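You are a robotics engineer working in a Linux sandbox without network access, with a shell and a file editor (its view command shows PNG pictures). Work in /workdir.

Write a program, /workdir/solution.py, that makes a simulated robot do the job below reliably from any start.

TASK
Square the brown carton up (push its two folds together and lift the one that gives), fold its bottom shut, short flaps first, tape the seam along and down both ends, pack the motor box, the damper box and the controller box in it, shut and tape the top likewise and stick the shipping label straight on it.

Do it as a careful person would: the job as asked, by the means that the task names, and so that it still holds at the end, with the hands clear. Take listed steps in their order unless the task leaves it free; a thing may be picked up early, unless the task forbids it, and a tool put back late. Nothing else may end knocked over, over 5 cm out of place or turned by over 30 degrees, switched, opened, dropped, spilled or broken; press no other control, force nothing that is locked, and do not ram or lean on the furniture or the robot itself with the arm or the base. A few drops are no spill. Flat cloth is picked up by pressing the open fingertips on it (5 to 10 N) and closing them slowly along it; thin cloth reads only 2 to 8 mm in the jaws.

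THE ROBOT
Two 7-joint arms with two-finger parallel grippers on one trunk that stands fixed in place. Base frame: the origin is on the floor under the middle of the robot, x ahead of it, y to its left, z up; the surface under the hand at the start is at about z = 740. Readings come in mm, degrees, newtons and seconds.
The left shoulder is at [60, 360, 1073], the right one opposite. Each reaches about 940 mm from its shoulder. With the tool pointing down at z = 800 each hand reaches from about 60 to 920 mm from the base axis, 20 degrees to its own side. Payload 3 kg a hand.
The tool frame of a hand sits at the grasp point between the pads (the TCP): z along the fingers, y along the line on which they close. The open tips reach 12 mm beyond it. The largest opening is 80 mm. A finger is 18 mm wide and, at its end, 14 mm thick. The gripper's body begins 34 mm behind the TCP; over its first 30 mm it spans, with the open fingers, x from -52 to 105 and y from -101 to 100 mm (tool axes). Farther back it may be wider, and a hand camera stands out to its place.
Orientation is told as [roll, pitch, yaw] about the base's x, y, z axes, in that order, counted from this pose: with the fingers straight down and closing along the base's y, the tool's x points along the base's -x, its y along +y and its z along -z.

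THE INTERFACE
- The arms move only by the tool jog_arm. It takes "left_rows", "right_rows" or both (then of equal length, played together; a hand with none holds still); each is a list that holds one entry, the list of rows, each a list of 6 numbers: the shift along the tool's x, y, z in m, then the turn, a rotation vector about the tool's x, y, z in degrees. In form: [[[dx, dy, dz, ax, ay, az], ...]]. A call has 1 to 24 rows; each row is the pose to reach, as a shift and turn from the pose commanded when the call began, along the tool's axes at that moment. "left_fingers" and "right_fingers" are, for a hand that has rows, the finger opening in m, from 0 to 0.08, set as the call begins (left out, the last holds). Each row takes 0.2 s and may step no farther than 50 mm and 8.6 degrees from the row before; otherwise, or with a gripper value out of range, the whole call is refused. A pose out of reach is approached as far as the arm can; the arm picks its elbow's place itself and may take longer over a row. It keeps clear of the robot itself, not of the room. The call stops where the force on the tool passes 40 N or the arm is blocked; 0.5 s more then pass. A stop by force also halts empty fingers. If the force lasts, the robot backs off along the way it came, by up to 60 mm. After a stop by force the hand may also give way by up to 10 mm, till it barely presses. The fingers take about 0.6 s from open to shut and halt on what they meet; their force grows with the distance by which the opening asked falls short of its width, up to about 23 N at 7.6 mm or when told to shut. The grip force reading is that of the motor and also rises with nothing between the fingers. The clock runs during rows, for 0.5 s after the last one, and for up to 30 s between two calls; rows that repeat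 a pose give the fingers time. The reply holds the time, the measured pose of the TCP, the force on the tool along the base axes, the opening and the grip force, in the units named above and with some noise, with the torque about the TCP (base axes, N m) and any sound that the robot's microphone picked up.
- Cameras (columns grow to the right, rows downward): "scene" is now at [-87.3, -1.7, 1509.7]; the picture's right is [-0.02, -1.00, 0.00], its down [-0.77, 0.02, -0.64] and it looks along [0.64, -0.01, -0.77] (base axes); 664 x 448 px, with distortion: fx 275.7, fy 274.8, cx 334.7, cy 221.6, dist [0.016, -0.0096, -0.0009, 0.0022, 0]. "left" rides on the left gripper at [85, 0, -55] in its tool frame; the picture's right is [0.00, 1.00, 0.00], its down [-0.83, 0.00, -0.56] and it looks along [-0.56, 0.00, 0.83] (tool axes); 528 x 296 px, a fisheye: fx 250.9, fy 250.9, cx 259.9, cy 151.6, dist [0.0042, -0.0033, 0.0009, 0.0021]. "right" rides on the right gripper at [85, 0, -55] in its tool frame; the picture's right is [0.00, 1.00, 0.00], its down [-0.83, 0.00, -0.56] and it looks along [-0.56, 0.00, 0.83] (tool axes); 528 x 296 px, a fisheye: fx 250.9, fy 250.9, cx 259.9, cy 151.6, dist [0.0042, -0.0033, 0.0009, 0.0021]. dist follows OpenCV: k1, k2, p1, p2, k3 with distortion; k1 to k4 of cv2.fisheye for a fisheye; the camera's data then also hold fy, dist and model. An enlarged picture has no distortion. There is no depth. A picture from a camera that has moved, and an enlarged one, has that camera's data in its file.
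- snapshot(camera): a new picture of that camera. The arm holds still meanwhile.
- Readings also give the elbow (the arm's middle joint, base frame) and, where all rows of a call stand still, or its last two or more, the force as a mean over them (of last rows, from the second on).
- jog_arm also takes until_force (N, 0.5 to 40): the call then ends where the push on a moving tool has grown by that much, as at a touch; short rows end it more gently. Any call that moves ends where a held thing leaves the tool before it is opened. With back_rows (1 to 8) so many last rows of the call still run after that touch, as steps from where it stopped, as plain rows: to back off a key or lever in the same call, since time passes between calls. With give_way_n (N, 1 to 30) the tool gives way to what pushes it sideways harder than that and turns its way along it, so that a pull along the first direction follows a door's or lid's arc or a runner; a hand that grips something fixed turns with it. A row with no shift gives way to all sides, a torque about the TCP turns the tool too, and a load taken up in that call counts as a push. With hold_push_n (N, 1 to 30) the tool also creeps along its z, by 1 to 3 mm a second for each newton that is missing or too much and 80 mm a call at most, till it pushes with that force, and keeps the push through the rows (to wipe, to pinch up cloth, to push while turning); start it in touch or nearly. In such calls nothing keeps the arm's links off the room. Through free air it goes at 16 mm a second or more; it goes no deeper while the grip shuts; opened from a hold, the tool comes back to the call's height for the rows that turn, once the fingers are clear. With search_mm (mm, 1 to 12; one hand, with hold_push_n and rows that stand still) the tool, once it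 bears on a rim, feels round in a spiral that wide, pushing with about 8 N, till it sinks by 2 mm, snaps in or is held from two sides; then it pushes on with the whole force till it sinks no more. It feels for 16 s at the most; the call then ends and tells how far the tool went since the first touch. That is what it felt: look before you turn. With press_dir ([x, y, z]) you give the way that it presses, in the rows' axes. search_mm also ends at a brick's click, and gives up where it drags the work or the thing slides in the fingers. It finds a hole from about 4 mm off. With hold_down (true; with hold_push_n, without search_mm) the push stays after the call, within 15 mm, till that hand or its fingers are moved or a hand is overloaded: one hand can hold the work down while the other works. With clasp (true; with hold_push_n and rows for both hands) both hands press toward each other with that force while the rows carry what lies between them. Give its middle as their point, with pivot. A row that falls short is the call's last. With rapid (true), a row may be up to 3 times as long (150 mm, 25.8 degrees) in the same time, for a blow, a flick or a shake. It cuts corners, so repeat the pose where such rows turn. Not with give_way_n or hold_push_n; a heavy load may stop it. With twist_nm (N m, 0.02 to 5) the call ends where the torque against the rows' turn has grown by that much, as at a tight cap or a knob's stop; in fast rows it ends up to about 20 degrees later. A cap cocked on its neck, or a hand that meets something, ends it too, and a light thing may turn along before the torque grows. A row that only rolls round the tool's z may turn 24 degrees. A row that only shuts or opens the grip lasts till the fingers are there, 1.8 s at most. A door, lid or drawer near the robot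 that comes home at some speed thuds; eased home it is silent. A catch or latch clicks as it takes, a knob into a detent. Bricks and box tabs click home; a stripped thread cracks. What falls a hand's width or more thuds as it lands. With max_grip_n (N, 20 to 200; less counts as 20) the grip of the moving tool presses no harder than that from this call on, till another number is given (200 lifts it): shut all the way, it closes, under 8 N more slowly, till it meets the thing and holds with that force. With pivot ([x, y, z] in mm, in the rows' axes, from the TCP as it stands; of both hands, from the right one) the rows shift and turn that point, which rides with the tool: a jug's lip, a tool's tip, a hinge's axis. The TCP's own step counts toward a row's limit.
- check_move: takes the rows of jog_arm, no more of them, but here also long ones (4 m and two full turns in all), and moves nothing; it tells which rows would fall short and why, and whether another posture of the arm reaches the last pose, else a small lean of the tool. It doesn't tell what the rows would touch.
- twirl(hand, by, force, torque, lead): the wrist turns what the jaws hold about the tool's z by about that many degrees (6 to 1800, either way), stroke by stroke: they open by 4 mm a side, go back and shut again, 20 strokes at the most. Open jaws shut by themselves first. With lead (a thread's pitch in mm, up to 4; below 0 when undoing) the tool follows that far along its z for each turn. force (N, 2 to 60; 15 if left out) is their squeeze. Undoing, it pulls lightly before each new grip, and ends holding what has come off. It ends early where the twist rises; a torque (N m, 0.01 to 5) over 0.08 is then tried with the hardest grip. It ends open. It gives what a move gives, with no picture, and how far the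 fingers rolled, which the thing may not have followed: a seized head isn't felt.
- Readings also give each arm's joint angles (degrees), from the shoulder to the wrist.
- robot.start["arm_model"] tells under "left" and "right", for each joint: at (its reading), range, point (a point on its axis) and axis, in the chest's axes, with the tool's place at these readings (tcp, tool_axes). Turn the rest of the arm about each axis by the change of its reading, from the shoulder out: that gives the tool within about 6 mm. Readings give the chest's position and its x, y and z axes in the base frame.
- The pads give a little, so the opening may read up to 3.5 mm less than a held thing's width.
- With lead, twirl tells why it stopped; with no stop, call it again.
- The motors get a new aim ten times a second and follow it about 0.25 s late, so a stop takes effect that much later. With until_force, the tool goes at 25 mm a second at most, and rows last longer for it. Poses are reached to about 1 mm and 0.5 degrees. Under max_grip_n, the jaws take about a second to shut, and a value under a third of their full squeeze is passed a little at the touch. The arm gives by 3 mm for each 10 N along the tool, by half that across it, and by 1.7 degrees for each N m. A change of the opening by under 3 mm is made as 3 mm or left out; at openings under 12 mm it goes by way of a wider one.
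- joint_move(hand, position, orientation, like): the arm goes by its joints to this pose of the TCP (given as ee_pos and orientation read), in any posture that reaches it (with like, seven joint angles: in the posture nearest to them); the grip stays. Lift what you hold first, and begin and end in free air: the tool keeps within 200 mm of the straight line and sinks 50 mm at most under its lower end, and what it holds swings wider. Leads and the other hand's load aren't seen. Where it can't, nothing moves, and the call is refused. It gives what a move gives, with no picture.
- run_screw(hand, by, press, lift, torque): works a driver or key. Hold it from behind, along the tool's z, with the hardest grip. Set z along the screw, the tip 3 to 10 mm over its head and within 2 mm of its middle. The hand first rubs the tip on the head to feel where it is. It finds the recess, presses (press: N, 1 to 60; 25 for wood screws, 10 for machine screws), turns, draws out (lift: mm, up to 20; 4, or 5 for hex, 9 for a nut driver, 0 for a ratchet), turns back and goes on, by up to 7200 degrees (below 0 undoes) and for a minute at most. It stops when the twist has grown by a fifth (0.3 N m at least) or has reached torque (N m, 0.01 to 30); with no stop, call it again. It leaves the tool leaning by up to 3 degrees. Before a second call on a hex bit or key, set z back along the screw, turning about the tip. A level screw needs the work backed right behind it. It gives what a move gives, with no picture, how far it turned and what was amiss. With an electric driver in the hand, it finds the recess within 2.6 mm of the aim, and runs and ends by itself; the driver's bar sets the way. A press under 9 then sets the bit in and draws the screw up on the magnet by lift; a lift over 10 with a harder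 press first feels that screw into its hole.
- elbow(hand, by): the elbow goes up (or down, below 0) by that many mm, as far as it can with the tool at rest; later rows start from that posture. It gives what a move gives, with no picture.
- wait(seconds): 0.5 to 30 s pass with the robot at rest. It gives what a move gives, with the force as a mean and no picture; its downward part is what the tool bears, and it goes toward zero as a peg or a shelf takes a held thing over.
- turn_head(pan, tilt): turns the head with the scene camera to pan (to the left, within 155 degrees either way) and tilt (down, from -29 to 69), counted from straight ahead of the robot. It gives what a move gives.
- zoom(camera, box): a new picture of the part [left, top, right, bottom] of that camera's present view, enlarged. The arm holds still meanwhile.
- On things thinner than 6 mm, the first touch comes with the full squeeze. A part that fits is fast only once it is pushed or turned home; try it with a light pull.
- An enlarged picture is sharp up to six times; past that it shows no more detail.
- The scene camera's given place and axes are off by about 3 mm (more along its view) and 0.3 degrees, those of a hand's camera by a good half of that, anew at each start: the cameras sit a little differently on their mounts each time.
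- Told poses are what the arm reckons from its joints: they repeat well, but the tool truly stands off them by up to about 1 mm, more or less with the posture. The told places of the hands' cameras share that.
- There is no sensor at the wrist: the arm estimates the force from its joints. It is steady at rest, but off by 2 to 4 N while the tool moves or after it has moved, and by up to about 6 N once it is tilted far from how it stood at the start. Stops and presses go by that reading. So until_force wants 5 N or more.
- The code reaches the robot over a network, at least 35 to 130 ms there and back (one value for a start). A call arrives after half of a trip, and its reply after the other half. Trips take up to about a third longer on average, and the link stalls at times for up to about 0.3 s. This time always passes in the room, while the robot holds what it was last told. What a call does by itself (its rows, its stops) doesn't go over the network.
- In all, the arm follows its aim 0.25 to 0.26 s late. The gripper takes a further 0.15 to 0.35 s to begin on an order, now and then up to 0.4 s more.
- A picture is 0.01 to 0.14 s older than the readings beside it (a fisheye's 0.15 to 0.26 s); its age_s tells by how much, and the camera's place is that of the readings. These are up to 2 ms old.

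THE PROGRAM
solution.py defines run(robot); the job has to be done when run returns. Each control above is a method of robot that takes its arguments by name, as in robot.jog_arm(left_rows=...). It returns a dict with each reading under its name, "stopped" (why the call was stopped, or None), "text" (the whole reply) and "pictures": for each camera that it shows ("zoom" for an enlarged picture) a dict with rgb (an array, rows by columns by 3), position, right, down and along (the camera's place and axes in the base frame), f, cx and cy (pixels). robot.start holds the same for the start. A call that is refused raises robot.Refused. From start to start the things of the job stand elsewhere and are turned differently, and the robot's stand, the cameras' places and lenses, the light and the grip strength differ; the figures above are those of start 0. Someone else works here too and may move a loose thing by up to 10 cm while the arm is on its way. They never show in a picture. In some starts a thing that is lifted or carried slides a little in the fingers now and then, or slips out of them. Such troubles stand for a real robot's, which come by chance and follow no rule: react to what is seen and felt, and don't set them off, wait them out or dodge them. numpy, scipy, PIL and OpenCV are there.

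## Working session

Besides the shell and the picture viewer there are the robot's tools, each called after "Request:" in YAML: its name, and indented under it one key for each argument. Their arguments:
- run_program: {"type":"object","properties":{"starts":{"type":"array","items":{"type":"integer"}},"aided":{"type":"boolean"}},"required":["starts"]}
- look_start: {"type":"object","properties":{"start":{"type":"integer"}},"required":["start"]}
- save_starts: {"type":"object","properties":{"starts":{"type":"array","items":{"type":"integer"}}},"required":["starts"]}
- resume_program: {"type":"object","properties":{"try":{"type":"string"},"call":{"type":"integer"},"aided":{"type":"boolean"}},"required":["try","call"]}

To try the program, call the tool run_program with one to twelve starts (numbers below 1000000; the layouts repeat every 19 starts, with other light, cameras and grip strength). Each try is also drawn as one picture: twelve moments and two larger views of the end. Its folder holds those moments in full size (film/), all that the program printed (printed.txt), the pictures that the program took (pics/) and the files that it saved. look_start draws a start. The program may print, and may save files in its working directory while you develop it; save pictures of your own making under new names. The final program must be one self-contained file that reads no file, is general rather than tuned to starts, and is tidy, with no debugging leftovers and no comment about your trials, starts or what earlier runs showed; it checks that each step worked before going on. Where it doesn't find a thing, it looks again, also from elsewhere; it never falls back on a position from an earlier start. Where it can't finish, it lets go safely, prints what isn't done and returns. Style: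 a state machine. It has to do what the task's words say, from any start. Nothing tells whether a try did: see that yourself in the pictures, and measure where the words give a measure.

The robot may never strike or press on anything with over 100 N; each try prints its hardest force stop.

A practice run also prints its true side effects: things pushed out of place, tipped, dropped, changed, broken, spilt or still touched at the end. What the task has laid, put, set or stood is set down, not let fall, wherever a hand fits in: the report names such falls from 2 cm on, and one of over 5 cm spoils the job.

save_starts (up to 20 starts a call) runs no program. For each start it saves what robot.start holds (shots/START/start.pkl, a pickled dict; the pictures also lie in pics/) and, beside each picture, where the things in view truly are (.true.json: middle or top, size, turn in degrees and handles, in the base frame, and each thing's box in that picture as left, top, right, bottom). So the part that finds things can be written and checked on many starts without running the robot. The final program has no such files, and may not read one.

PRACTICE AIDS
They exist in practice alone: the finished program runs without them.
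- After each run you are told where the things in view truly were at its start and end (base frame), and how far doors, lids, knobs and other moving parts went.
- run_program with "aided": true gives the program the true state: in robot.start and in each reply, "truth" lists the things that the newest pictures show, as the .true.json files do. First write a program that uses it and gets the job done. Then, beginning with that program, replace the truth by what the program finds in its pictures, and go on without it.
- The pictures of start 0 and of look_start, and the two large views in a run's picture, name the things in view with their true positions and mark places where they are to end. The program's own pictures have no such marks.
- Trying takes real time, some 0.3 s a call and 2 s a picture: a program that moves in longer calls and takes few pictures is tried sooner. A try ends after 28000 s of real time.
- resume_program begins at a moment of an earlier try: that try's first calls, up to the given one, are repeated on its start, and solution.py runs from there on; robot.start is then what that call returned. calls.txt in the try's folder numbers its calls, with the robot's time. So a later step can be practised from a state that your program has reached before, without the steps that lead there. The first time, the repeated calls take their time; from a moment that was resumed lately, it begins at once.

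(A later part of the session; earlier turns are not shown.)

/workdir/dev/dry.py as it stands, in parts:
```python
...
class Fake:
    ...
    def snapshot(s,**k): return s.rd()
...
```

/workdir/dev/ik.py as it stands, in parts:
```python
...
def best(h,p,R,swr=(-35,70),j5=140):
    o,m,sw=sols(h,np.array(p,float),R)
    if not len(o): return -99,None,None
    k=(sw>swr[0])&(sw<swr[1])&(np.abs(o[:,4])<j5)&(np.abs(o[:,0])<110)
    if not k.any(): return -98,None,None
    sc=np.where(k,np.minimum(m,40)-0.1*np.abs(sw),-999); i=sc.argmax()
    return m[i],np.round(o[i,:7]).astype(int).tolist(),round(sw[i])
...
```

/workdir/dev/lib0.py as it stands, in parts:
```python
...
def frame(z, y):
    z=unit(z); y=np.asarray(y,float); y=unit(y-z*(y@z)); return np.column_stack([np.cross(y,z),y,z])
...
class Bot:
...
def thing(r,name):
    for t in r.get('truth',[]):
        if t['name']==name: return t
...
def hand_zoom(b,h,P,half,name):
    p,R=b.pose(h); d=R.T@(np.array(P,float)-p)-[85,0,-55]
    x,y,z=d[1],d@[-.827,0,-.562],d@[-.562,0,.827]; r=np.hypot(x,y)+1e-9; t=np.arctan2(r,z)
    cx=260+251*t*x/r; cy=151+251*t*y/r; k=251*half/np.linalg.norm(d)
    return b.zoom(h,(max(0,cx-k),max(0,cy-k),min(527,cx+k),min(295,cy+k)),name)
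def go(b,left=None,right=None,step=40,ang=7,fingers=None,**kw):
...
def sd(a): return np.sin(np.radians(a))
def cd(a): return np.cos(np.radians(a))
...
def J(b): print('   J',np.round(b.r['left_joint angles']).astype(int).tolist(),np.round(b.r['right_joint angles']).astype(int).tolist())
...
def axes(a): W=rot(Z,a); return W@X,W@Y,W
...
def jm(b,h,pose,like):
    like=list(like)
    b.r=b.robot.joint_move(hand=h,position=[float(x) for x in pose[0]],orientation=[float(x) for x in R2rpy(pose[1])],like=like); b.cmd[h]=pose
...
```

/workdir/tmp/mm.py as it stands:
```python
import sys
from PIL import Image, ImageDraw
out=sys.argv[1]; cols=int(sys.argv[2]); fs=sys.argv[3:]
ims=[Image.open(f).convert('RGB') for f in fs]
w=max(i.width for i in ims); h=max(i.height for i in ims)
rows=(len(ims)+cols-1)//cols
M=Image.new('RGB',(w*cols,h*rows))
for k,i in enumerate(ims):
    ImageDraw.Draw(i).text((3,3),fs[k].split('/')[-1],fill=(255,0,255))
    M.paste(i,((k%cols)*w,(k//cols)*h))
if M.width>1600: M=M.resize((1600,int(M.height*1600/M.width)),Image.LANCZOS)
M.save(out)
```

Request:
resume_program:
  try: "055_start5"
  call: 304
  aided: true

```text
start 5: the program ran to its end; ended at 648 s after 15 calls; force stops 0; side effects: ship label is still touched; picture: runs/058_start5/film.png
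truly, at the start (base frame, mm): brown carton middle [605.0, -264.0, 742.0], turned -85.0 degrees; motor box middle [489.0, -48.0, 765.0], turned 121.0 degrees; brown carton inside top [561.0, -268.0, 818.0], turned -85.0 degrees; damper box middle [478.0, 47.0, 757.0], turned 40.0 degrees; controller box middle [583.0, 98.0, 755.0], turned 84.0 degrees; shipping label middle [697.0, -33.0, 815.0], turned -106.0 degrees; brown carton back bottom flap middle [529.0, -421.0, 751.0], turned to 0.0 degrees (shut 90.0, open 0.0); brown carton back wall middle [618.0, -414.0, 751.0], turned to 178.0 degrees (shut 90.0, open 0.0); brown carton front bottom flap middle [517.0, -272.0, 742.0], turned to 0.0 degrees (shut 90.0, open 0.0); landing cloth middle [545.0, 239.0, 760.0], its own corners [[571.0, 339.0, 741.0], [606.0, 260.0, 756.0], [576.0, 188.0, 782.0], [428.0, 276.0, 741.0]], 23% lying open; brown carton left bottom flap middle [518.0, -236.0, 748.0], turned to 0.0 degrees (shut 90.0, open 0.0); brown carton back top flap middle [706.0, -406.0, 751.0], turned to 0.0 degrees (shut 90.0, open 0.0); brown carton left wall middle [603.0, -229.0, 748.0], turned to 2.0 degrees (shut 90.0, open 0.0); brown carton front top flap middle [694.0, -257.0, 742.0], turned to 0.0 degrees (shut 90.0, open 0.0); label feeder middle [723.0, -40.0, 777.0], turned -106.0 degrees; brown carton left top flap middle [687.0, -222.0, 748.0], turned to 0.0 degrees (shut 90.0, open 0.0)
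truly, at the end (base frame, mm): brown carton middle [609.0, -297.0, 792.0], turned -165.0 degrees; brown carton inside top [590.0, -223.0, 748.0], turned -165.0 degrees; shipping label middle [651.0, -5.0, 927.0], turned -112.0 degrees; label feeder middle [718.0, -31.0, 777.0], turned -112.0 degrees; brown carton back top flap middle [579.0, -186.0, 843.0], turned to 90.3 degrees (shut 90.0, open 0.0); brown carton back wall middle [569.0, -149.0, 792.0], turned to 90.6 degrees (shut 90.0, open 0.0); brown carton left top flap middle [660.0, -205.0, 839.0], turned to 90.0 degrees (shut 90.0, open 0.0); brown carton left wall middle [697.0, -194.0, 792.0], turned to 89.4 degrees (shut 90.0, open 0.0); brown carton front top flap middle [600.0, -260.0, 843.0], turned to 90.3 degrees (shut 90.0, open 0.0); brown carton right top flap middle [518.0, -241.0, 839.0], turned to 90.0 degrees (shut 90.0, open 0.0); landing cloth middle [545.0, 239.0, 760.0], its own corners [[571.0, 339.0, 741.0], [606.0, 260.0, 756.0], [576.0, 188.0, 782.0], [428.0, 276.0, 741.0]], 23% lying open; brown carton right wall middle [481.0, -251.0, 792.0], turned to 89.4 degrees (shut 90.0, open 0.0); spare motor middle [495.0, 480.0, 763.0], turned -90.0 degrees; outgoing parcel middle [945.0, 45.0, 775.0], turned -86.0 degrees; lens filter tin middle [495.0, 575.0, 761.0], turned -90.0 degrees; wind meter middle [600.0, 528.0, 760.0], turned -90.0 degrees
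truly, parts that move: brown carton back bottom flap turns from 90 (shut) to 0 (open) degrees: 0 at the start, 0 to 0 on the way, 0 at the end; brown carton back wall turns from 90 (shut) to 0 (open) degrees: 178 at the start, 90.6 to 178 on the way, 90.6 at the end; brown carton front bottom flap turns from 90 (shut) to 0 (open) degrees: 0 at the start, 0 to 0 on the way, 0 at the end; brown carton left bottom flap turns from 90 (shut) to 0 (open) degrees: 0 at the start, 0 to 0 on the way, 0 at the end; brown carton back top flap turns from 90 (shut) to 0 (open) degrees: 0 at the start, 0 to 90.3 on the way, 90.3 at the end; brown carton left wall turns from 90 (shut) to 0 (open) degrees: 2 at the start, 2 to 89.4 on the way, 89.4 at the end; brown carton front top flap turns from 90 (shut) to 0 (open) degrees: 0 at the start, 0 to 90.3 on the way, 90.3 at the end; brown carton left top flap turns from 90 (shut) to 0 (open) degrees: 0 at the start, 0 to 90 on the way, 90 at the end
   J [-6, -29, 0, 143, 0, 66, -6] [40, 21, 3, 114, -72, 48, 28]
   J [-6, -29, 0, 143, 0, 66, -6] [41, 39, 0, 107, -84, 44, 44]
at ([694.0, -22.0, 815.0], -112.0, 0, [76.0, 114.0, 0.0], [814.0, 816.0]) 33.8 [-0.9, 0.0, 0.2] stops so far: 1, the hardest at 40 N
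   J [-6, -29, 0, 143, 0, 66, -6] [38, 42, -1, 102, -84, 40, 40]
shut ([696.0, -22.0, 825.0], -112.0, 0, [76.0, 114.0, 0.0], [815.0, 834.0]) 2.7 [-3.8, -6.5, 26.4] stops so far: 1, the hardest at 40 N
up ([692.0, -21.0, 830.0], -112.0, 8, [76.0, 114.0, 0.0], [815.0, 845.0]) 0.4 [-0.1, 0.7, -0.7] stops so far: 1, the hardest at 40 N
up2 ([651.0, -5.0, 927.0], -112.0, 51, [76.0, 114.0, 0.0], [885.0, 970.0]) 0.4 [-0.3, 0.9, -1.9] stops so far: 1, the hardest at 40 N
   J [-6, -29, 0, 143, 0, 66, -6] [38, 23, 2, 111, -73, 46, 26]
```

```bash
cd /workdir; r=runs/058_start5; python tmp/mm.py tmp/m.png 2 $r/a.png $r/b.png $r/c.png $r/d.png; cat $r/calls.txt | tail -16
```

```text
304 628.2 s jog_arm
305 632.6 s joint_move
306 636.1 s joint_move
307 637.5 s jog_arm
308 640.2 s jog_arm
309 640.3 s snapshot
310 640.4 s zoom
311 642.5 s jog_arm
312 642.6 s snapshot
313 642.6 s zoom
314 644.4 s jog_arm
315 644.4 s snapshot
316 644.5 s zoom
317 648.0 s jog_arm
318 648.1 s snapshot
319 648.2 s zoom
```

View /workdir/tmp/m.png

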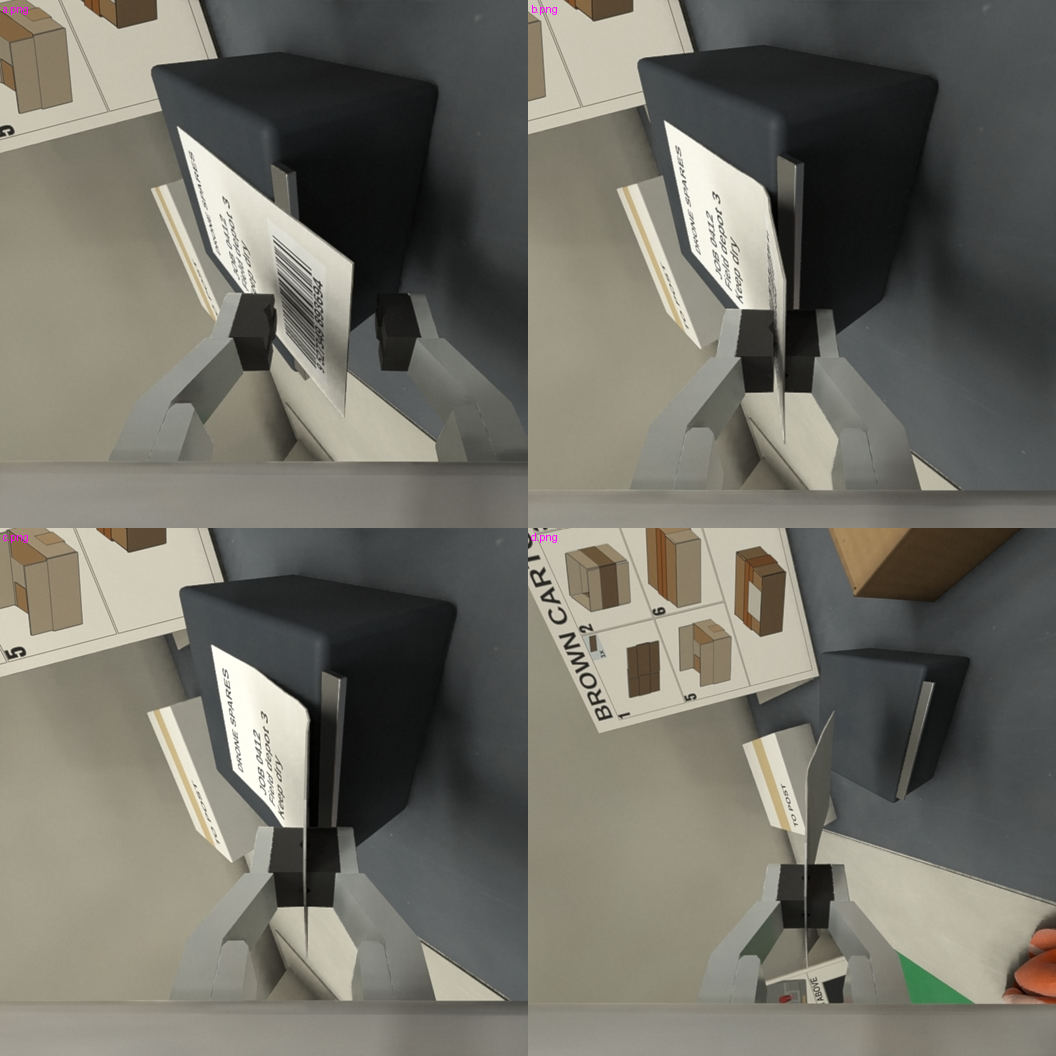

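```bash
cd /workdir; cat > tmp/q.py <<'EOF'
import sys; sys.path.insert(0,'/workdir/dev')
from lib0 import *; import ik
M=np.array([589,-223,845.]); 
for a in (15,195):
 e,n,W=axes(a)
 for p in (50,60,75):
  for sg in (-1,):
    R=frame(e*cd(p)-Z*sd(p),sg*Z)
    for h in ('left','right'):
        print(a,p,sg,h,[ik.best(h,P,R,swr=(-60,80),j5=160)[1] for P in (M+150*Z,M-40*e+18*Z)])
EOF
python tmp/q.py
```

```text
15 50 -1 left [[51, 42, 5, 74, -49, 59, -176], [59, 51, -4, 78, -49, 49, -166]]
15 50 -1 right [[-78, 22, 84, 138, -94, 11, -17], [-70, 50, 72, 142, -132, 32, 1]]
15 60 -1 left [[34, 47, 30, 69, -55, 67, -179], [54, 50, 2, 77, -40, 49, -174]]
15 60 -1 right [[109, 31, -91, 138, 72, 26, -142], [-35, 22, 39, 136, -114, 5, 6]]
15 75 -1 left [[26, 55, 46, 59, -52, 76, -186], [31, 57, 34, 70, -49, 61, -179]]
15 75 -1 right [[39, 0, -24, 136, 0, 29, -90], [88, 35, -66, 139, 73, 29, -142]]
195 50 -1 left [None, None]
195 50 -1 right [[41, 35, -34, 85, 13, 105, 79], [26, 49, -16, 77, 10, 96, 84]]
195 60 -1 left [None, None]
195 60 -1 right [[48, 28, -39, 96, 13, 92, 79], [37, 43, -28, 89, 16, 83, 79]]
195 75 -1 left [None, None]
195 75 -1 right [[61, 19, -51, 111, 14, 73, 79], [39, 33, -27, 106, 16, 61, 79]]
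```

```bash
cd /workdir; cat > dev/t.py <<'EOF'
def run(robot):
    np.set_printoptions(suppress=True)
    b=Bot(robot); h='right'
    def lab(tag):
        r=robot.snapshot(camera='scene'); t=thing(r,'shipping label') or thing(robot.snapshot(camera=h),'shipping label'); print(tag,t and (t['centre'],t['yaw'],t['tilt'],t['foot_top_z']),b.r[h+'_grip_width'],b.r[h+'_wrist_force'],[l for l in b.r['text'].split('\n') if 'heard' in l])
    M=np.array([589,-223,845.]); e,n,W=axes(15); d=-e; C=M+30*n; far=C+57*d; print('C',C)
    p=55; R=frame(d*cd(p)-Z*sd(p),-Z)
    P=lambda x,z:(far-x*d+z*Z,R)
    jm(b,h,P(50,170),[41, 35, -34, 85, 13, 105, 79]); J(b); lab('over')
    go(b,right=[P(50,100)],step=10); lab('near'); hand_zoom(b,h,far-30*d+40*Z,80,'a')
    go(b,right=[P(50,90),P(60,72)],step=4); lab('touch'); hand_zoom(b,h,far-30*d+20*Z,80,'b')
    go(b,right=[P(80,42)],step=4); lab('half'); hand_zoom(b,h,far-50*d+10*Z,80,'c')
    go(b,right=[P(94,20)],step=4); lab('laid'); hand_zoom(b,h,far-50*d+10*Z,80,'d')
    go(b,right=[P(94,20)]*3,fingers={h:8}); lab('open'); hand_zoom(b,h,far-50*d+10*Z,80,'e')
    go(b,right=[P(120,24),P(140,50)],step=4); lab('away'); hand_zoom(b,h,far-70*d+10*Z,80,'f'); J(b)
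EOF
cat dev/lib0.py dev/t.py > solution.py
```

```text
(no output)
```

Request:
resume_program:
  try: "058_start5"
  call: 317
  aided: true

```text
start 5: the program ran to its end; ended at 668 s after 20 calls; force stops 0; side effects: ship label is still touched; picture: runs/059_start5/film.png
truly, at the start (base frame, mm): brown carton middle [605.0, -264.0, 742.0], turned -85.0 degrees; motor box middle [489.0, -48.0, 765.0], turned 121.0 degrees; brown carton inside top [561.0, -268.0, 818.0], turned -85.0 degrees; damper box middle [478.0, 47.0, 757.0], turned 40.0 degrees; controller box middle [583.0, 98.0, 755.0], turned 84.0 degrees; shipping label middle [697.0, -33.0, 815.0], turned -106.0 degrees; brown carton back bottom flap middle [529.0, -421.0, 751.0], turned to 0.0 degrees (shut 90.0, open 0.0); brown carton back wall middle [618.0, -414.0, 751.0], turned to 178.0 degrees (shut 90.0, open 0.0); brown carton front bottom flap middle [517.0, -272.0, 742.0], turned to 0.0 degrees (shut 90.0, open 0.0); landing cloth middle [545.0, 239.0, 760.0], its own corners [[571.0, 339.0, 741.0], [606.0, 260.0, 756.0], [576.0, 188.0, 782.0], [428.0, 276.0, 741.0]], 23% lying open; brown carton left bottom flap middle [518.0, -236.0, 748.0], turned to 0.0 degrees (shut 90.0, open 0.0); brown carton back top flap middle [706.0, -406.0, 751.0], turned to 0.0 degrees (shut 90.0, open 0.0); brown carton left wall middle [603.0, -229.0, 748.0], turned to 2.0 degrees (shut 90.0, open 0.0); brown carton front top flap middle [694.0, -257.0, 742.0], turned to 0.0 degrees (shut 90.0, open 0.0); label feeder middle [723.0, -40.0, 777.0], turned -106.0 degrees; brown carton left top flap middle [687.0, -222.0, 748.0], turned to 0.0 degrees (shut 90.0, open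 0.0)
truly, at the end (base frame, mm): brown carton middle [633.0, -280.0, 792.0], turned -177.0 degrees; shipping label middle [610.0, -175.0, 867.0], turned 93.0 degrees; brown carton back top flap middle [627.0, -165.0, 843.0], turned to 90.2 degrees (shut 90.0, open 0.0); brown carton left top flap middle [703.0, -201.0, 839.0], turned to 89.9 degrees (shut 90.0, open 0.0); brown carton front top flap middle [631.0, -242.0, 843.0], turned to 90.2 degrees (shut 90.0, open 0.0); brown carton back wall middle [625.0, -127.0, 792.0], turned to 90.6 degrees (shut 90.0, open 0.0); brown carton right top flap middle [555.0, -207.0, 839.0], turned to 89.9 degrees (shut 90.0, open 0.0); brown carton left wall middle [741.0, -198.0, 792.0], turned to 89.4 degrees (shut 90.0, open 0.0); brown carton right wall middle [517.0, -209.0, 792.0], turned to 89.4 degrees (shut 90.0, open 0.0); label feeder middle [718.0, -31.0, 777.0], turned -112.0 degrees; carton leaflet middle [936.0, -311.0, 873.0], turned -89.0 degrees; spare motor middle [495.0, 480.0, 763.0], turned -90.0 degrees; outgoing parcel middle [945.0, 45.0, 775.0], turned -86.0 degrees; lens filter tin middle [495.0, 575.0, 761.0], turned -90.0 degrees; landing cloth middle [545.0, 239.0, 760.0], its own corners [[571.0, 339.0, 741.0], [606.0, 260.0, 756.0], [576.0, 188.0, 782.0], [428.0, 276.0, 741.0]], 23% lying open; wind meter middle [600.0, 528.0, 760.0], turned -90.0 degrees
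truly, parts that move: brown carton back bottom flap turns from 90 (shut) to 0 (open) degrees: 0 at the start, 0 to 0 on the way, 0 at the end; brown carton back wall turns from 90 (shut) to 0 (open) degrees: 178 at the start, 90.6 to 178 on the way, 90.6 at the end; brown carton front bottom flap turns from 90 (shut) to 0 (open) degrees: 0 at the start, 0 to 0 on the way, 0 at the end; brown carton left bottom flap turns from 90 (shut) to 0 (open) degrees: 0 at the start, 0 to 0 on the way, 0 at the end; brown carton back top flap turns from 90 (shut) to 0 (open) degrees: 0 at the start, 0 to 90.3 on the way, 90.2 at the end; brown carton left wall turns from 90 (shut) to 0 (open) degrees: 2 at the start, 2 to 89.4 on the way, 89.4 at the end; brown carton front top flap turns from 90 (shut) to 0 (open) degrees: 0 at the start, 0 to 90.3 on the way, 90.2 at the end; brown carton left top flap turns from 90 (shut) to 0 (open) degrees: 0 at the start, 0 to 90 on the way, 89.9 at the end
C [ 581.23542865 -194.02222521  845.        ]
   J [-6, -29, 0, 143, 0, 66, -6] [45, 28, -34, 91, 12, 101, 83]
over ([552.0, -201.0, 971.0], 105.0, 63, [921.0, 1021.0]) 0.4 [-1.2, 0.8, 1.2] []
near ([552.0, -202.0, 901.0], 105.0, 63, [850.0, 951.0]) 0.4 [-1.1, 2.7, 1.6] []
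touch ([549.0, -202.0, 884.0], 105.0, 43, [844.0, 923.0]) 0.4 [-1.7, 2.5, 1.7] []
half ([562.0, -200.0, 869.0], 105.0, 23, [844.0, 893.0]) 0.4 [-1.5, 0.3, 1.2] []
laid ([586.0, -193.0, 875.0], 104.0, 54, [844.0, 905.0]) 0.4 [-9.7, 0.9, 13.4] []
open ([577.0, -194.0, 861.0], 104.0, 15, [845.0, 877.0]) 7.3 [-2.2, 1.9, 1.2] []
away ([610.0, -175.0, 867.0], 93.0, 26, [845.0, 889.0]) 7.3 [-1.9, 1.2, 0.8] []
   J [-6, -29, 0, 143, 0, 66, -6] [33, 54, -27, 65, 19, 101, 82]
```

```bash
cd /workdir; r=runs/059_start5; python tmp/mm.py tmp/m.png 3 $r/a.png $r/b.png $r/c.png $r/d.png $r/e.png $r/f.png; cat $r/calls.txt | tail -21
```

```text
317 648.0 s jog_arm
318 650.9 s joint_move
319 650.9 s snapshot
320 652.9 s jog_arm
321 652.9 s snapshot
322 653.0 s zoom
323 655.5 s jog_arm
324 655.6 s snapshot
325 655.6 s zoom
326 658.4 s jog_arm
327 658.4 s snapshot
328 658.5 s zoom
329 660.6 s jog_arm
330 660.7 s snapshot
331 660.8 s zoom
332 663.5 s jog_arm
333 663.6 s snapshot
334 663.6 s zoom
335 667.6 s jog_arm
336 667.6 s snapshot
337 667.7 s zoom
```

View /workdir/tmp/m.png

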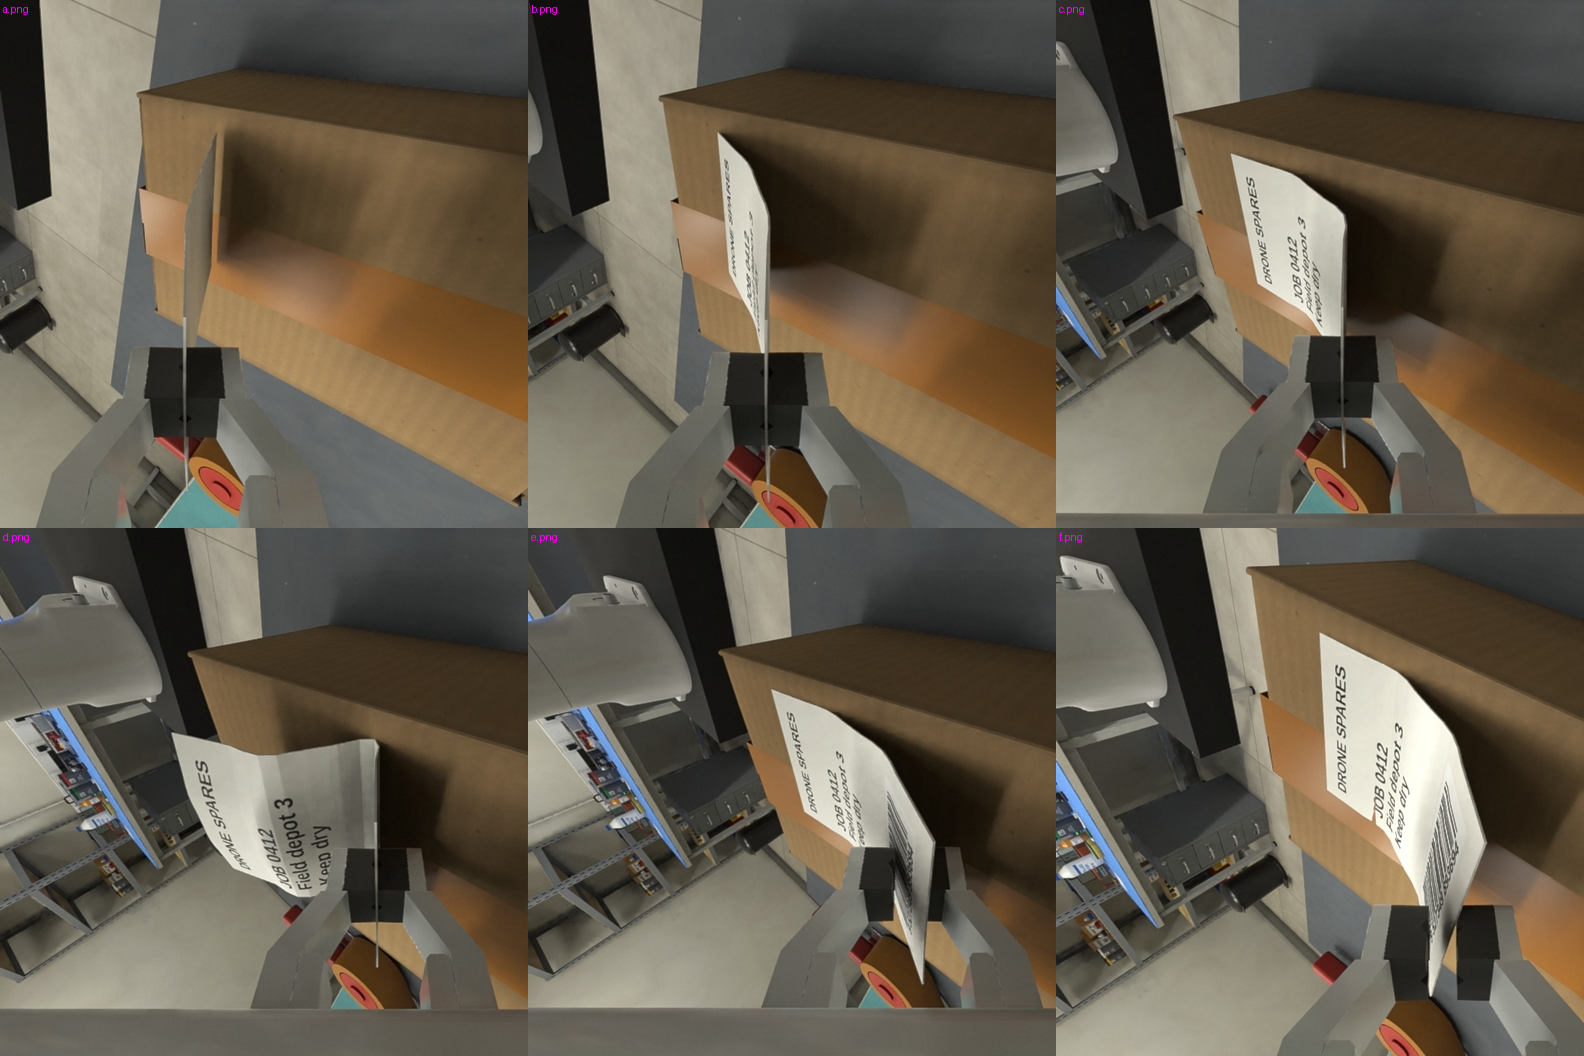

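```bash
cd /workdir; cat > dev/t.py <<'EOF'
def run(robot):
    np.set_printoptions(suppress=True)
    b=Bot(robot); h='right'
    def lab(tag):
        r=robot.snapshot(camera='scene'); t=thing(r,'shipping label') or thing(robot.snapshot(camera=h),'shipping label'); c=thing(r,'brown carton'); print(tag,t and (t['centre'],t['yaw'],t['tilt'],t['foot_top_z']),c and (c['centre'],c['yaw']),b.r[h+'_grip_width'],b.r[h+'_wrist_force'],[l for l in b.r['text'].split('\n') if 'heard' in l])
    M=np.array([589,-223,845.]); e,n,W=axes(15); d=-e; C=M+30*n; far=C+57*d; print('C',C)
    p=55; R=frame(d*cd(p)-Z*sd(p),-Z)
    P=lambda x,z:(far-x*d+z*Z,R)
    go(b,right=[P(86,34)],step=3); lab('low'); hand_zoom(b,h,far-50*d+10*Z,80,'a')
    go(b,right=[P(86,34)]*3,fingers={h:30}); lab('open'); hand_zoom(b,h,far-50*d+10*Z,80,'b')
    go(b,right=[P(96,34)],step=3); lab('away'); hand_zoom(b,h,far-70*d+10*Z,80,'c')
    go(b,right=[P(108,36)],step=3); lab('away'); hand_zoom(b,h,far-70*d+10*Z,80,'d')
    go(b,right=[P(125,40)],step=3); lab('away'); hand_zoom(b,h,far-70*d+10*Z,80,'e')
    go(b,right=[P(140,70)],step=4); lab('away'); hand_zoom(b,h,far-70*d+10*Z,80,'f'); J(b)
EOF
cat dev/lib0.py dev/t.py > solution.py
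```

```text
(no output)
```

Request:
resume_program:
  try: "059_start5"
  call: 326
  aided: true

```text
start 5: the program ran to its end; ended at 670 s after 18 calls; force stops 0; side effects: none; picture: runs/060_start5/film.png
truly, at the start (base frame, mm): brown carton middle [605.0, -264.0, 742.0], turned -85.0 degrees; motor box middle [489.0, -48.0, 765.0], turned 121.0 degrees; brown carton inside top [561.0, -268.0, 818.0], turned -85.0 degrees; damper box middle [478.0, 47.0, 757.0], turned 40.0 degrees; controller box middle [583.0, 98.0, 755.0], turned 84.0 degrees; shipping label middle [697.0, -33.0, 815.0], turned -106.0 degrees; brown carton back bottom flap middle [529.0, -421.0, 751.0], turned to 0.0 degrees (shut 90.0, open 0.0); brown carton back wall middle [618.0, -414.0, 751.0], turned to 178.0 degrees (shut 90.0, open 0.0); brown carton front bottom flap middle [517.0, -272.0, 742.0], turned to 0.0 degrees (shut 90.0, open 0.0); landing cloth middle [545.0, 239.0, 760.0], its own corners [[571.0, 339.0, 741.0], [606.0, 260.0, 756.0], [576.0, 188.0, 782.0], [428.0, 276.0, 741.0]], 23% lying open; brown carton left bottom flap middle [518.0, -236.0, 748.0], turned to 0.0 degrees (shut 90.0, open 0.0); brown carton back top flap middle [706.0, -406.0, 751.0], turned to 0.0 degrees (shut 90.0, open 0.0); brown carton left wall middle [603.0, -229.0, 748.0], turned to 2.0 degrees (shut 90.0, open 0.0); brown carton front top flap middle [694.0, -257.0, 742.0], turned to 0.0 degrees (shut 90.0, open 0.0); label feeder middle [723.0, -40.0, 777.0], turned -106.0 degrees; brown carton left top flap middle [687.0, -222.0, 748.0], turned to 0.0 degrees (shut 90.0, open 0.0)
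truly, at the end (base frame, mm): brown carton middle [612.0, -296.0, 792.0], turned -166.0 degrees; shipping label middle [575.0, -195.0, 846.0], turned 103.0 degrees; brown carton left top flap middle [665.0, -204.0, 839.0], turned to 89.9 degrees (shut 90.0, open 0.0); brown carton back top flap middle [583.0, -184.0, 843.0], turned to 90.2 degrees (shut 90.0, open 0.0); brown carton front top flap middle [603.0, -258.0, 843.0], turned to 90.2 degrees (shut 90.0, open 0.0); brown carton left wall middle [702.0, -194.0, 792.0], turned to 89.4 degrees (shut 90.0, open 0.0); brown carton back wall middle [574.0, -147.0, 792.0], turned to 90.6 degrees (shut 90.0, open 0.0); brown carton right top flap middle [522.0, -238.0, 839.0], turned to 89.9 degrees (shut 90.0, open 0.0); label feeder middle [718.0, -31.0, 777.0], turned -112.0 degrees; brown carton right wall middle [485.0, -248.0, 792.0], turned to 89.4 degrees (shut 90.0, open 0.0); carton leaflet middle [936.0, -311.0, 873.0], turned -89.0 degrees; spare motor middle [495.0, 480.0, 763.0], turned -90.0 degrees; outgoing parcel middle [945.0, 45.0, 775.0], turned -86.0 degrees; lens filter tin middle [495.0, 575.0, 761.0], turned -90.0 degrees; landing cloth middle [545.0, 239.0, 760.0], its own corners [[571.0, 339.0, 741.0], [606.0, 260.0, 756.0], [576.0, 188.0, 782.0], [428.0, 276.0, 741.0]], 23% lying open; wind meter middle [600.0, 528.0, 760.0], turned -90.0 degrees
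truly, parts that move: brown carton back bottom flap turns from 90 (shut) to 0 (open) degrees: 0 at the start, 0 to 0 on the way, 0 at the end; brown carton back wall turns from 90 (shut) to 0 (open) degrees: 178 at the start, 90.6 to 178 on the way, 90.6 at the end; brown carton front bottom flap turns from 90 (shut) to 0 (open) degrees: 0 at the start, 0 to 0 on the way, 0 at the end; brown carton left bottom flap turns from 90 (shut) to 0 (open) degrees: 0 at the start, 0 to 0 on the way, 0 at the end; brown carton back top flap turns from 90 (shut) to 0 (open) degrees: 0 at the start, 0 to 90.3 on the way, 90.2 at the end; brown carton left wall turns from 90 (shut) to 0 (open) degrees: 2 at the start, 2 to 89.4 on the way, 89.4 at the end; brown carton front top flap turns from 90 (shut) to 0 (open) degrees: 0 at the start, 0 to 90.3 on the way, 90.2 at the end; brown carton left top flap turns from 90 (shut) to 0 (open) degrees: 0 at the start, 0 to 89.9 on the way, 89.9 at the end
C [ 581.23542865 -194.02222521  845.        ]
low ([566.0, -198.0, 865.0], 104.0, 10, [845.0, 885.0]) None 0.4 [-4.6, 2.2, 0.8] []
open ([573.0, -196.0, 860.0], 103.0, 19, [845.0, 876.0]) ([612.0, -296.0, 792.0], -166.0) 30.4 [-2.7, 2.2, 0.9] []
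away ([574.0, -195.0, 856.0], 103.0, 9, [845.0, 867.0]) ([612.0, -296.0, 792.0], -166.0) 30.4 [-2.0, 2.1, 0.8] []
away ([575.0, -195.0, 846.0], 103.0, 2, [845.0, 847.0]) ([612.0, -296.0, 792.0], -166.0) 30.4 [-2.6, 1.2, 0.4] []
away ([575.0, -195.0, 846.0], 103.0, 2, [845.0, 847.0]) ([612.0, -296.0, 792.0], -166.0) 30.4 [-1.2, 1.6, 1.3] []
away ([575.0, -195.0, 846.0], 103.0, 2, [845.0, 847.0]) ([612.0, -296.0, 792.0], -166.0) 30.4 [-1.5, 0.4, -1.3] []
   J [-6, -29, 0, 143, 0, 66, -6] [34, 52, -27, 65, 18, 102, 82]
```

```bash
cd /workdir; r=runs/060_start5; python tmp/mm.py tmp/m.png 3 $r/a.png $r/b.png $r/c.png $r/d.png $r/e.png $r/f.png
```

```text
(no output)
```

View /workdir/tmp/m.png

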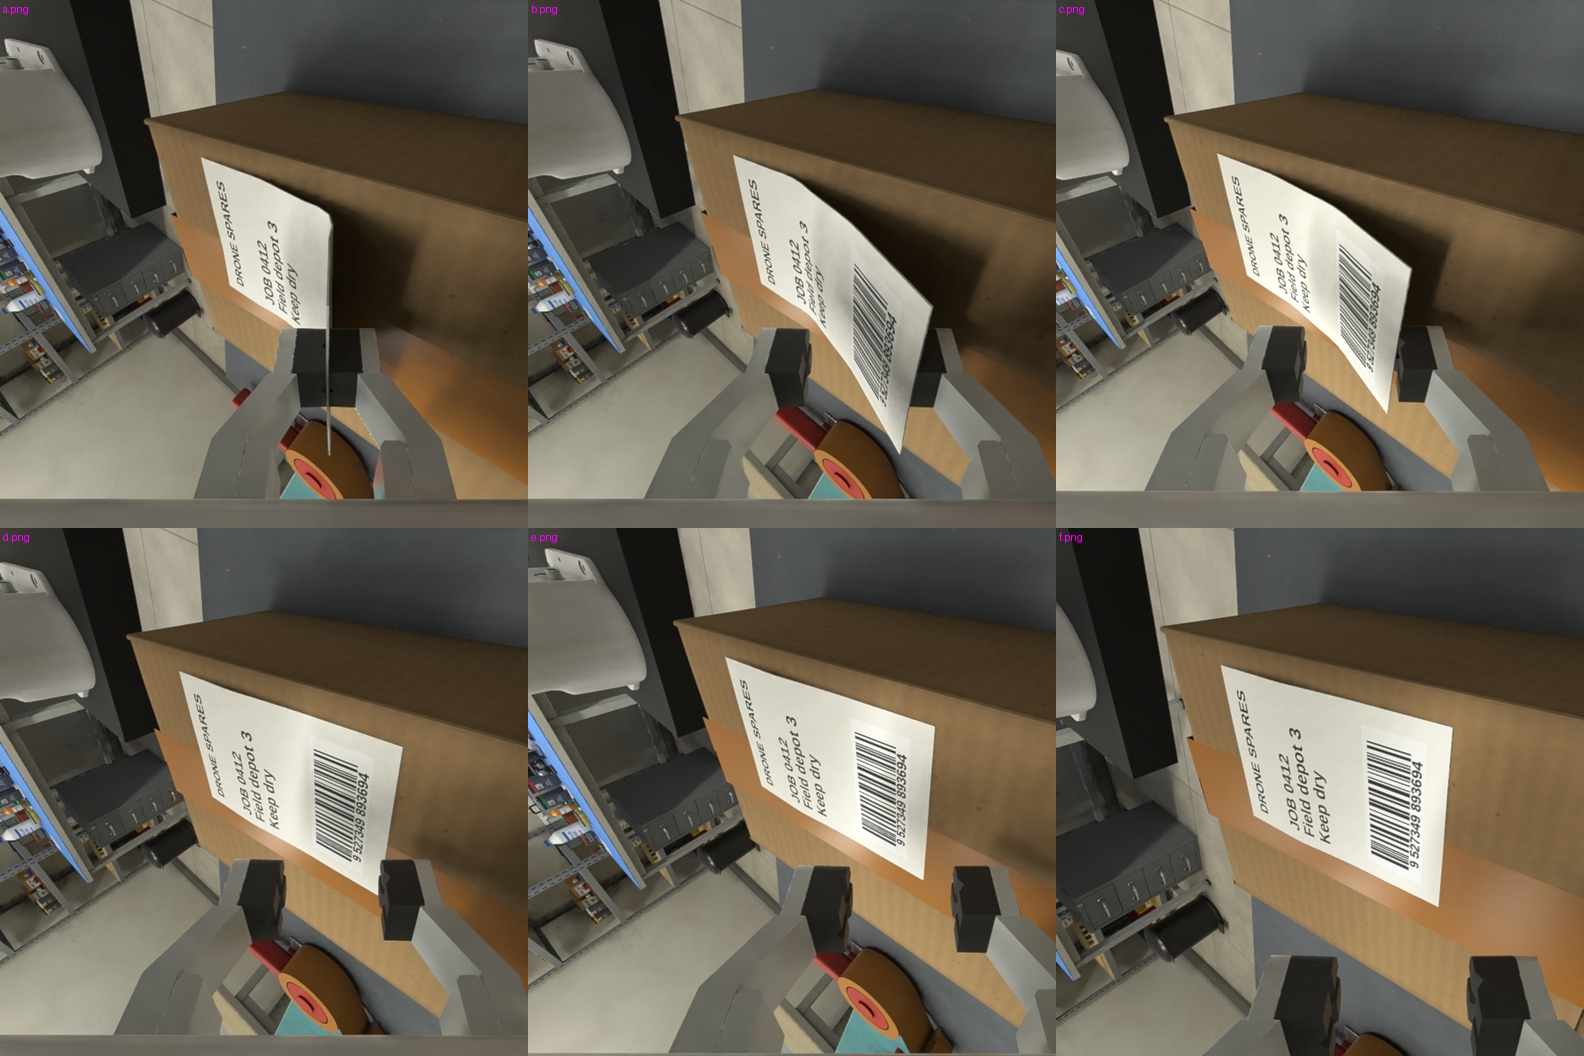

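```bash
cd /workdir; for r in 033 042 052 053 054 055; do echo == $r; sed -n '/^def run/,$p' runs/${r}_start5/solution.py | cut -c1-260; grep -v NOTE runs/${r}_start5/printed.txt | grep -E '^ +J|wall|up |edge|top |down|hold' | cut -c1-150 | head -16; done; echo; tail -8 runs/035_start5/printed.txt | cut -c1-400
```

```text
== 033
def run(robot):
    b=Bot(robot)
    M=np.array([535,-252,913.]); e=np.array([cd(-36),sd(-36),0])
    def F(s,a,r,t=15,gap=0):
        n=s*e; R=frame(-Z*cd(t)-n*sd(t),-n); k=7.75+gap
        return at(M+n*(110-r*sd(a)+k*cd(a))+Z*(r*cd(a)+k*sd(a)),R,[0,47,6])
    def both(W,**k): go(b,left=[F(-1,*w) for w in W],right=[F(1,*w) for w in W],**k)
    both([(40,60),(60,60),(80,60),(90,57,20),(100,52,25)],step=6); st(b,100)
    both([(105,40,20),(115,32)],step=5); st(b,115)
    both([(135,30,10),(150,30,8)],step=5); st(b,150)
    both([(165,30,5)],step=4); st(b,165); sz(b,M,200,'a')
    both([(135,30,10),(120,30),(90,30),(45,45),(0,80,15,20)],step=10); st(b,'rel')
    both([(0,160,15,30)]); st(b,'end'); sz(b,M,200,'b')
== 042
def run(robot):
    np.set_printoptions(suppress=True)
    b=Bot(robot)
    M=np.array([578.5,-235.5,917.]); a=17; e,n,W=axes(a)
    d=W@np.array([cd(140),sd(140),0]); L=lambda z: at(np.array([578,-240,917.])-65*e+z*Z,claspR(d,Z,55),[7.3,0,11.3])
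    b.cmd['left']=L(-2); go(b,left=[L(-4)])
    def G(x,z,psi=0):
        p,Q=gp([x,0,z],psi); return M+W@p,W@Q
    def rd(tag):
        f=W.T@b.force('right'); p,R=b.pose('right'); q=W.T@(p+R@ROLL-M)
        print(tag,'F',f.round(1),'roller',q.round(1),'w',b.r['right_grip_width'])
    go(b,right=[G(135,-65)],step=10)
    go(b,right=[G(120,-65)],step=4); rd('wall')
    go(b,right=[G(120,-2)],step=5); rd('up')
    go(b,right=[G(118,6),G(114,10),G(105,9)],step=3); rd('edge')
    go(b,right=[G(55,9)],step=5); rd('top')
    F=lambda y,z: at(M+30*e+n*y+z*Z,claspR(n,Z,55),[7.3,0,11.3])
    go(b,left=[L(30),F(120,60),F(64,20)],fingers={'left':60}); go(b,left=[F(64,-5)],step=4)
    go(b,right=[G(0,8,24),G(-70,7,50),G(-112,7,50)],step=6,ang=3); rd(50)
    go(b,right=[G(-121,7,50),G(-126,2,50),G(-127,-6,50),G(-123,-10,50),G(-119,-14,50)],step=3); rd('edge')
    go(b,right=[G(-119,-70,50)],step=5); rd('down')
    for psi in (44,40,36,32):
        go(b,right=[G(-119,-70,psi)],step=3,ang=3); rd(psi)
    go(b,right=[G(-165,-50,32)],step=5); st(b,'off')
    p,R=b.cmd['right']; q,Q=b.cmd['left']
    go(b,right=[(p+120*Z-60*n,R)],left=[(q+100*Z+60*n,Q)],step=20)
    put_gun(b,[603,-654],11)
    go(b,left=[([450,150,1150],rot(Z,-60)@R0)]); st(b,'clear')
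    sz(b,M-30*Z,130,'a')
wall F [ 2.9 -1.8 -7.4] roller [125.9  -0.3 -65.3] w 21.8
up F [ 3.2 -3.6 -6.2] roller [125.2   0.   -2.2] w 21.8
edge F [-0.8 -3.6  2.2] roller [104.8   0.6  12. ] w 21.8
top F [ 0.1 -2.7  3.1] roller [54.3  1.1 11.9] w 21.8
edge F [-4.9 -2.7 -5.5] roller [-123.7    0.7  -16. ] w 21.8
down F [-4.3 -2.5 -5.3] roller [-123.4    0.5  -71.5] w 21.8
== 052
def run(robot):
    np.set_printoptions(suppress=True)
    b=Bot(robot)
    like=[[34, 11, 6, 124, 123, 35, -60],[-19, 34, -2, 89, 51, 109, -50]]
    tip_over(b,[582,-237],19,[550,-235],5,178.8,226.8,(-30,40),50,like=like)
    tip_over(b,[550,-235],5,[540,-235],5,226.8,178.8,(4,25),70)
    go(b,right=[([520,-520,1050],rot(Z,60)@R0)],left=[([520,-100,1100],rot(Z,-20)@R0)]); J(b)
    carry(b,np.array([540,-235,843.]),5,np.array([540,-245,843.]),-35,lift=0); J(b)
    r=st(b); print([(t['name'][13:],t.get('centre')) for t in r['truth'] if 'carton' in t['name']])
    spread(b,np.array([540,-245,843.]),-35); sz(b,[540,-245,843.],200,'a')
   J [18, 41, 22, 117, 141, 62, -86] [-26, 51, 8, 94, 54, 108, -58]
   J [10, 44, 29, 103, 107, 46, 27] [-17, 36, 0, 111, 66, 93, 31]
down FL [-1.6, 8.0, 8.0] FR [2.0, -13.5, 2.5] C[595, -310, 856] yaw93 tilt90 bBf=90 btf=1 bw=92 fBf=90 ftf=0 lBf=90 ltf=1 lw=88 rBf=90 rtf=0 rw=88
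[('', [595.0, -310.0, 856.0]), ('back wall', [582.0, -157.0, 854.0]), ('front bottom flap', [642.0, -267.0, 856.0]), ('back bottom flap', [635.0, -190
   J [10, 44, 26, 111, 115, 61, -74] [-25, 41, 4, 112, 65, 100, -64]
   J [7, 51, 33, 104, 108, 45, 18] [-16, 41, -2, 112, 66, 91, 24]
down FL [-5.9, 8.4, 8.3] FR [2.5, -14.6, 1.5] C[549, -313, 792] yaw-175 tilt90 bBf=90 btf=1 bw=92 fBf=90 ftf=0 lBf=90 ltf=1 lw=89 rBf=90 rtf=0 rw=89
[('', [549.0, -313.0, 792.0]), ('back wall', [533.0, -160.0, 792.0]), ('front top flap', [549.0, -313.0, 881.0]), ('back top flap', [533.0, -161.0, 88
   J [22, 19, 27, 91, -9, 72, 31] [-19, -9, 0, 132, 0, 57, -80]
   J [21, 24, 32, 102, -15, 58, 24] [-19, -9, 0, 132, 0, 57, -79]
[('', [497.0, -311.0, 792.0]), ('right top flap', [448.0, -183.0, 877.0]), ('back top flap', [582.0, -183.0, 881.0]), ('right wall', [448.0, -183.0, 7
   J [12, 58, 48, 74, -20, 58, -73] [3, -2, 6, 152, 48, 21, -90]
== 053
def run(robot):
    np.set_printoptions(suppress=True)
    b=Bot(robot)
    M=np.array([540,-246,843.]); a=-35
    go(b,left=[([400,450,1150],R0)]); jm(b,'right',(np.array([500,-100,1060.]),leanR(-90,30)[0]),[20,10,0,120,-30,50,-50])
    pack(b,M,a,[450,135],-90,50,30,-8,42,745,7,76)
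    pack(b,M,a,[478,47],-50,35,18,25,-24,748,4,70,side=8)
    pack(b,M,a,[583,98],-96,30,20,-5,25,795,7,76)
    go(b,right=[([520,-520,1050],rot(Z,60)@R0)]); sz(b,M,150,'a')
   J [-54, -45, 30, 141, 21, 80, -36] [59, 49, -3, 80, -14, 77, -27]
   J [-54, -45, 30, 141, 21, 80, -36] [39, 11, -20, 117, -14, 78, -30]
down FL [-0.4, 0.0, 1.0] FR [-0.7, 3.2, 1.1] C[497, -310, 792] yaw145 tilt90 bBf=90 btf=-39 fBf=90 ftf=-39 lBf=90 ltf=1 lw=89 rtf=0 rw=89
   J [-54, -45, 30, 141, 21, 80, -35] [53, 31, -8, 118, -24, 36, -64]
   J [-54, -45, 30, 141, 21, 80, -35] [35, 6, -18, 125, -10, 64, -33]
down FL [0.6, -0.5, 1.0] FR [0.3, 1.0, 2.2] C[497, -310, 792] yaw145 tilt90 bBf=90 btf=-39 fBf=90 ftf=-39 lBf=90 ltf=1 lw=88 rtf=0 rw=89
   J [-54, -45, 30, 141, 21, 80, -35] [50, 56, -8, 70, -6, 70, -36]
   J [-54, -45, 30, 141, 21, 80, -35] [37, 7, -20, 124, -11, 65, -32]
down FL [1.1, -0.5, 1.5] FR [-0.4, 1.6, 1.6] C[497, -310, 792] yaw145 tilt90 bBf=90 btf=-39 bw=91 fBf=90 ftf=-39 lBf=90 ltf=1 lw=88 rtf=0 rw=89
== 054
def run(robot):
    np.set_printoptions(suppress=True)
    b=Bot(robot)
    M=np.array([540,-246,843.5]); a=-35
    e,n,W=axes(a)
    jm(b,'left',(M-200*e+250*Z,frame(-Z,e)),[20,20,20,110,0,60,-50]); J(b)
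    shorts(b,M-4*Z,a)
    go(b,right=[([560,-520,1080],rot(Z,70)@R0)])
    M1=np.array([590,-225,843.5]); carry2(b,M,a,M1,15,39)
    M=M1; a=15; e,n,W=axes(a)
    go(b,left=[(M+150*n+250*Z,claspR(n,Z,60))],right=[(M-150*n+250*Z,claspR(-n,Z,60))]); J(b)
    inward(b,M,a,[0,30,60,86])
   J [27, 6, 32, 108, -4, 67, -65] [25, -12, -43, 132, -10, 58, -72]
   J [32, 22, 23, 124, -33, 25, -43] [26, 37, -32, 96, 29, 67, -72]
   J [15, 43, 23, 83, 27, 61, -17] [26, -6, -42, 122, -5, 62, -84]
   J [22, 33, 28, 114, 59, 6, -1] [26, -6, -42, 122, -5, 62, -84]
   J [16, 9, 24, 113, 23, 36, -51] [28, 13, -42, 103, 34, 84, -127]
   J [10, 37, 35, 111, 98, 11, -137] [14, 39, -32, 104, 60, 87, -151]
== 055
def run(robot):
    np.set_printoptions(suppress=True)
    b=Bot(robot)
    M=np.array([589,-223,843.5]); a=15
    go(b,right=[([560,-600,1080],rot(Z,60)@R0)]); take_gun(b,[600,-656],11)
    jm(b,'left',([450,-150,1080],rot(Z,-25)@R0),[30,10,20,120,0,50,20])
    tape(b,M,a)
    put_gun(b,[603,-654],11)
    go(b,left=[([450,150,1150],rot(Z,-60)@R0)]); st(b,'clear')
    sz(b,M-30*Z,130,'a')
hold FL [-0.2, -0.7, 14.4] FR [0.3, 0.2, -3.1] C[609, -297, 792] yaw-165 tilt90 bBf=90 btf=89 bw=91 fBf=90 ftf=88 lBf=90 ltf=90 rBf=90 rtf=90 rw=89
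   J [64, 45, -15, 96, -36, 11, 64] [20, 25, -57, 114, 26, 54, -61]
   J [64, 45, -15, 96, -36, 12, 64] [8, 61, -20, 65, 94, 113, 54]
wall F [ 3.1 -2.  -6.3] roller [126.4   0.  -60.4] w 21.8 FL [-2.4, 1.3, 14.5]
up F [ 3.  -1.9 -7. ] roller [125.9  -0.9  -2.4] w 21.8 FL [-2.4, 1.3, 14.5]
edge F [ 1.7 -1.6  3.7] roller [106.9   0.4  13.4] w 21.8 FL [-2.1, 0.7, 14.3]
top F [ 1.1 -2.4  5.4] roller [55.6  0.3 13.2] w 21.8 FL [-1.9, 0.5, 14.1]
edge F [-7.6 -1.1 -4.5] roller [-124.1    1.3  -18.5] w 21.8 FL [-3.3, 3.0, 18.2]
down F [-5.8 -2.2 -4.5] roller [-123.4    1.2  -63.9] w 22.1 FL [-3.2, 2.1, 17.6]
   J [1, 56, 44, 99, -36, 13, -20] [14, 20, -34, 146, 59, 108, -40]

STOP stopped in row 7 (right hand): the held thing left the tool; the commanded pose is now the measured one
 t 234.2 | l [463.0, -202.2, 937.4] [-0.3, -35.4, -34.8] F[-0.6, 0.2, 7.9] w44.1 | r [588.7, -633.5, 1081.5] [14.5, 7.6, -3.6] F[0.8, -1.0, 1.1] w0.0 stopped in row 7 (right hand): the held thing left the tool; the commanded pose is now the measured one
   J [54, 26, -3, 114, -52, 10, 66] [-11, 17, -23, 94, 16, 85, -32]
 FL [-0.6, 0.2, 7.9] FR [0.8, -1.0, 1.1] C[490, -314, 866] yaw-35 tilt90 bBf=86 btf=1 bw=91 fBf=86 ftf=2 lBf=90 ltf=2 lw=89 rBf=90 rw=89
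```

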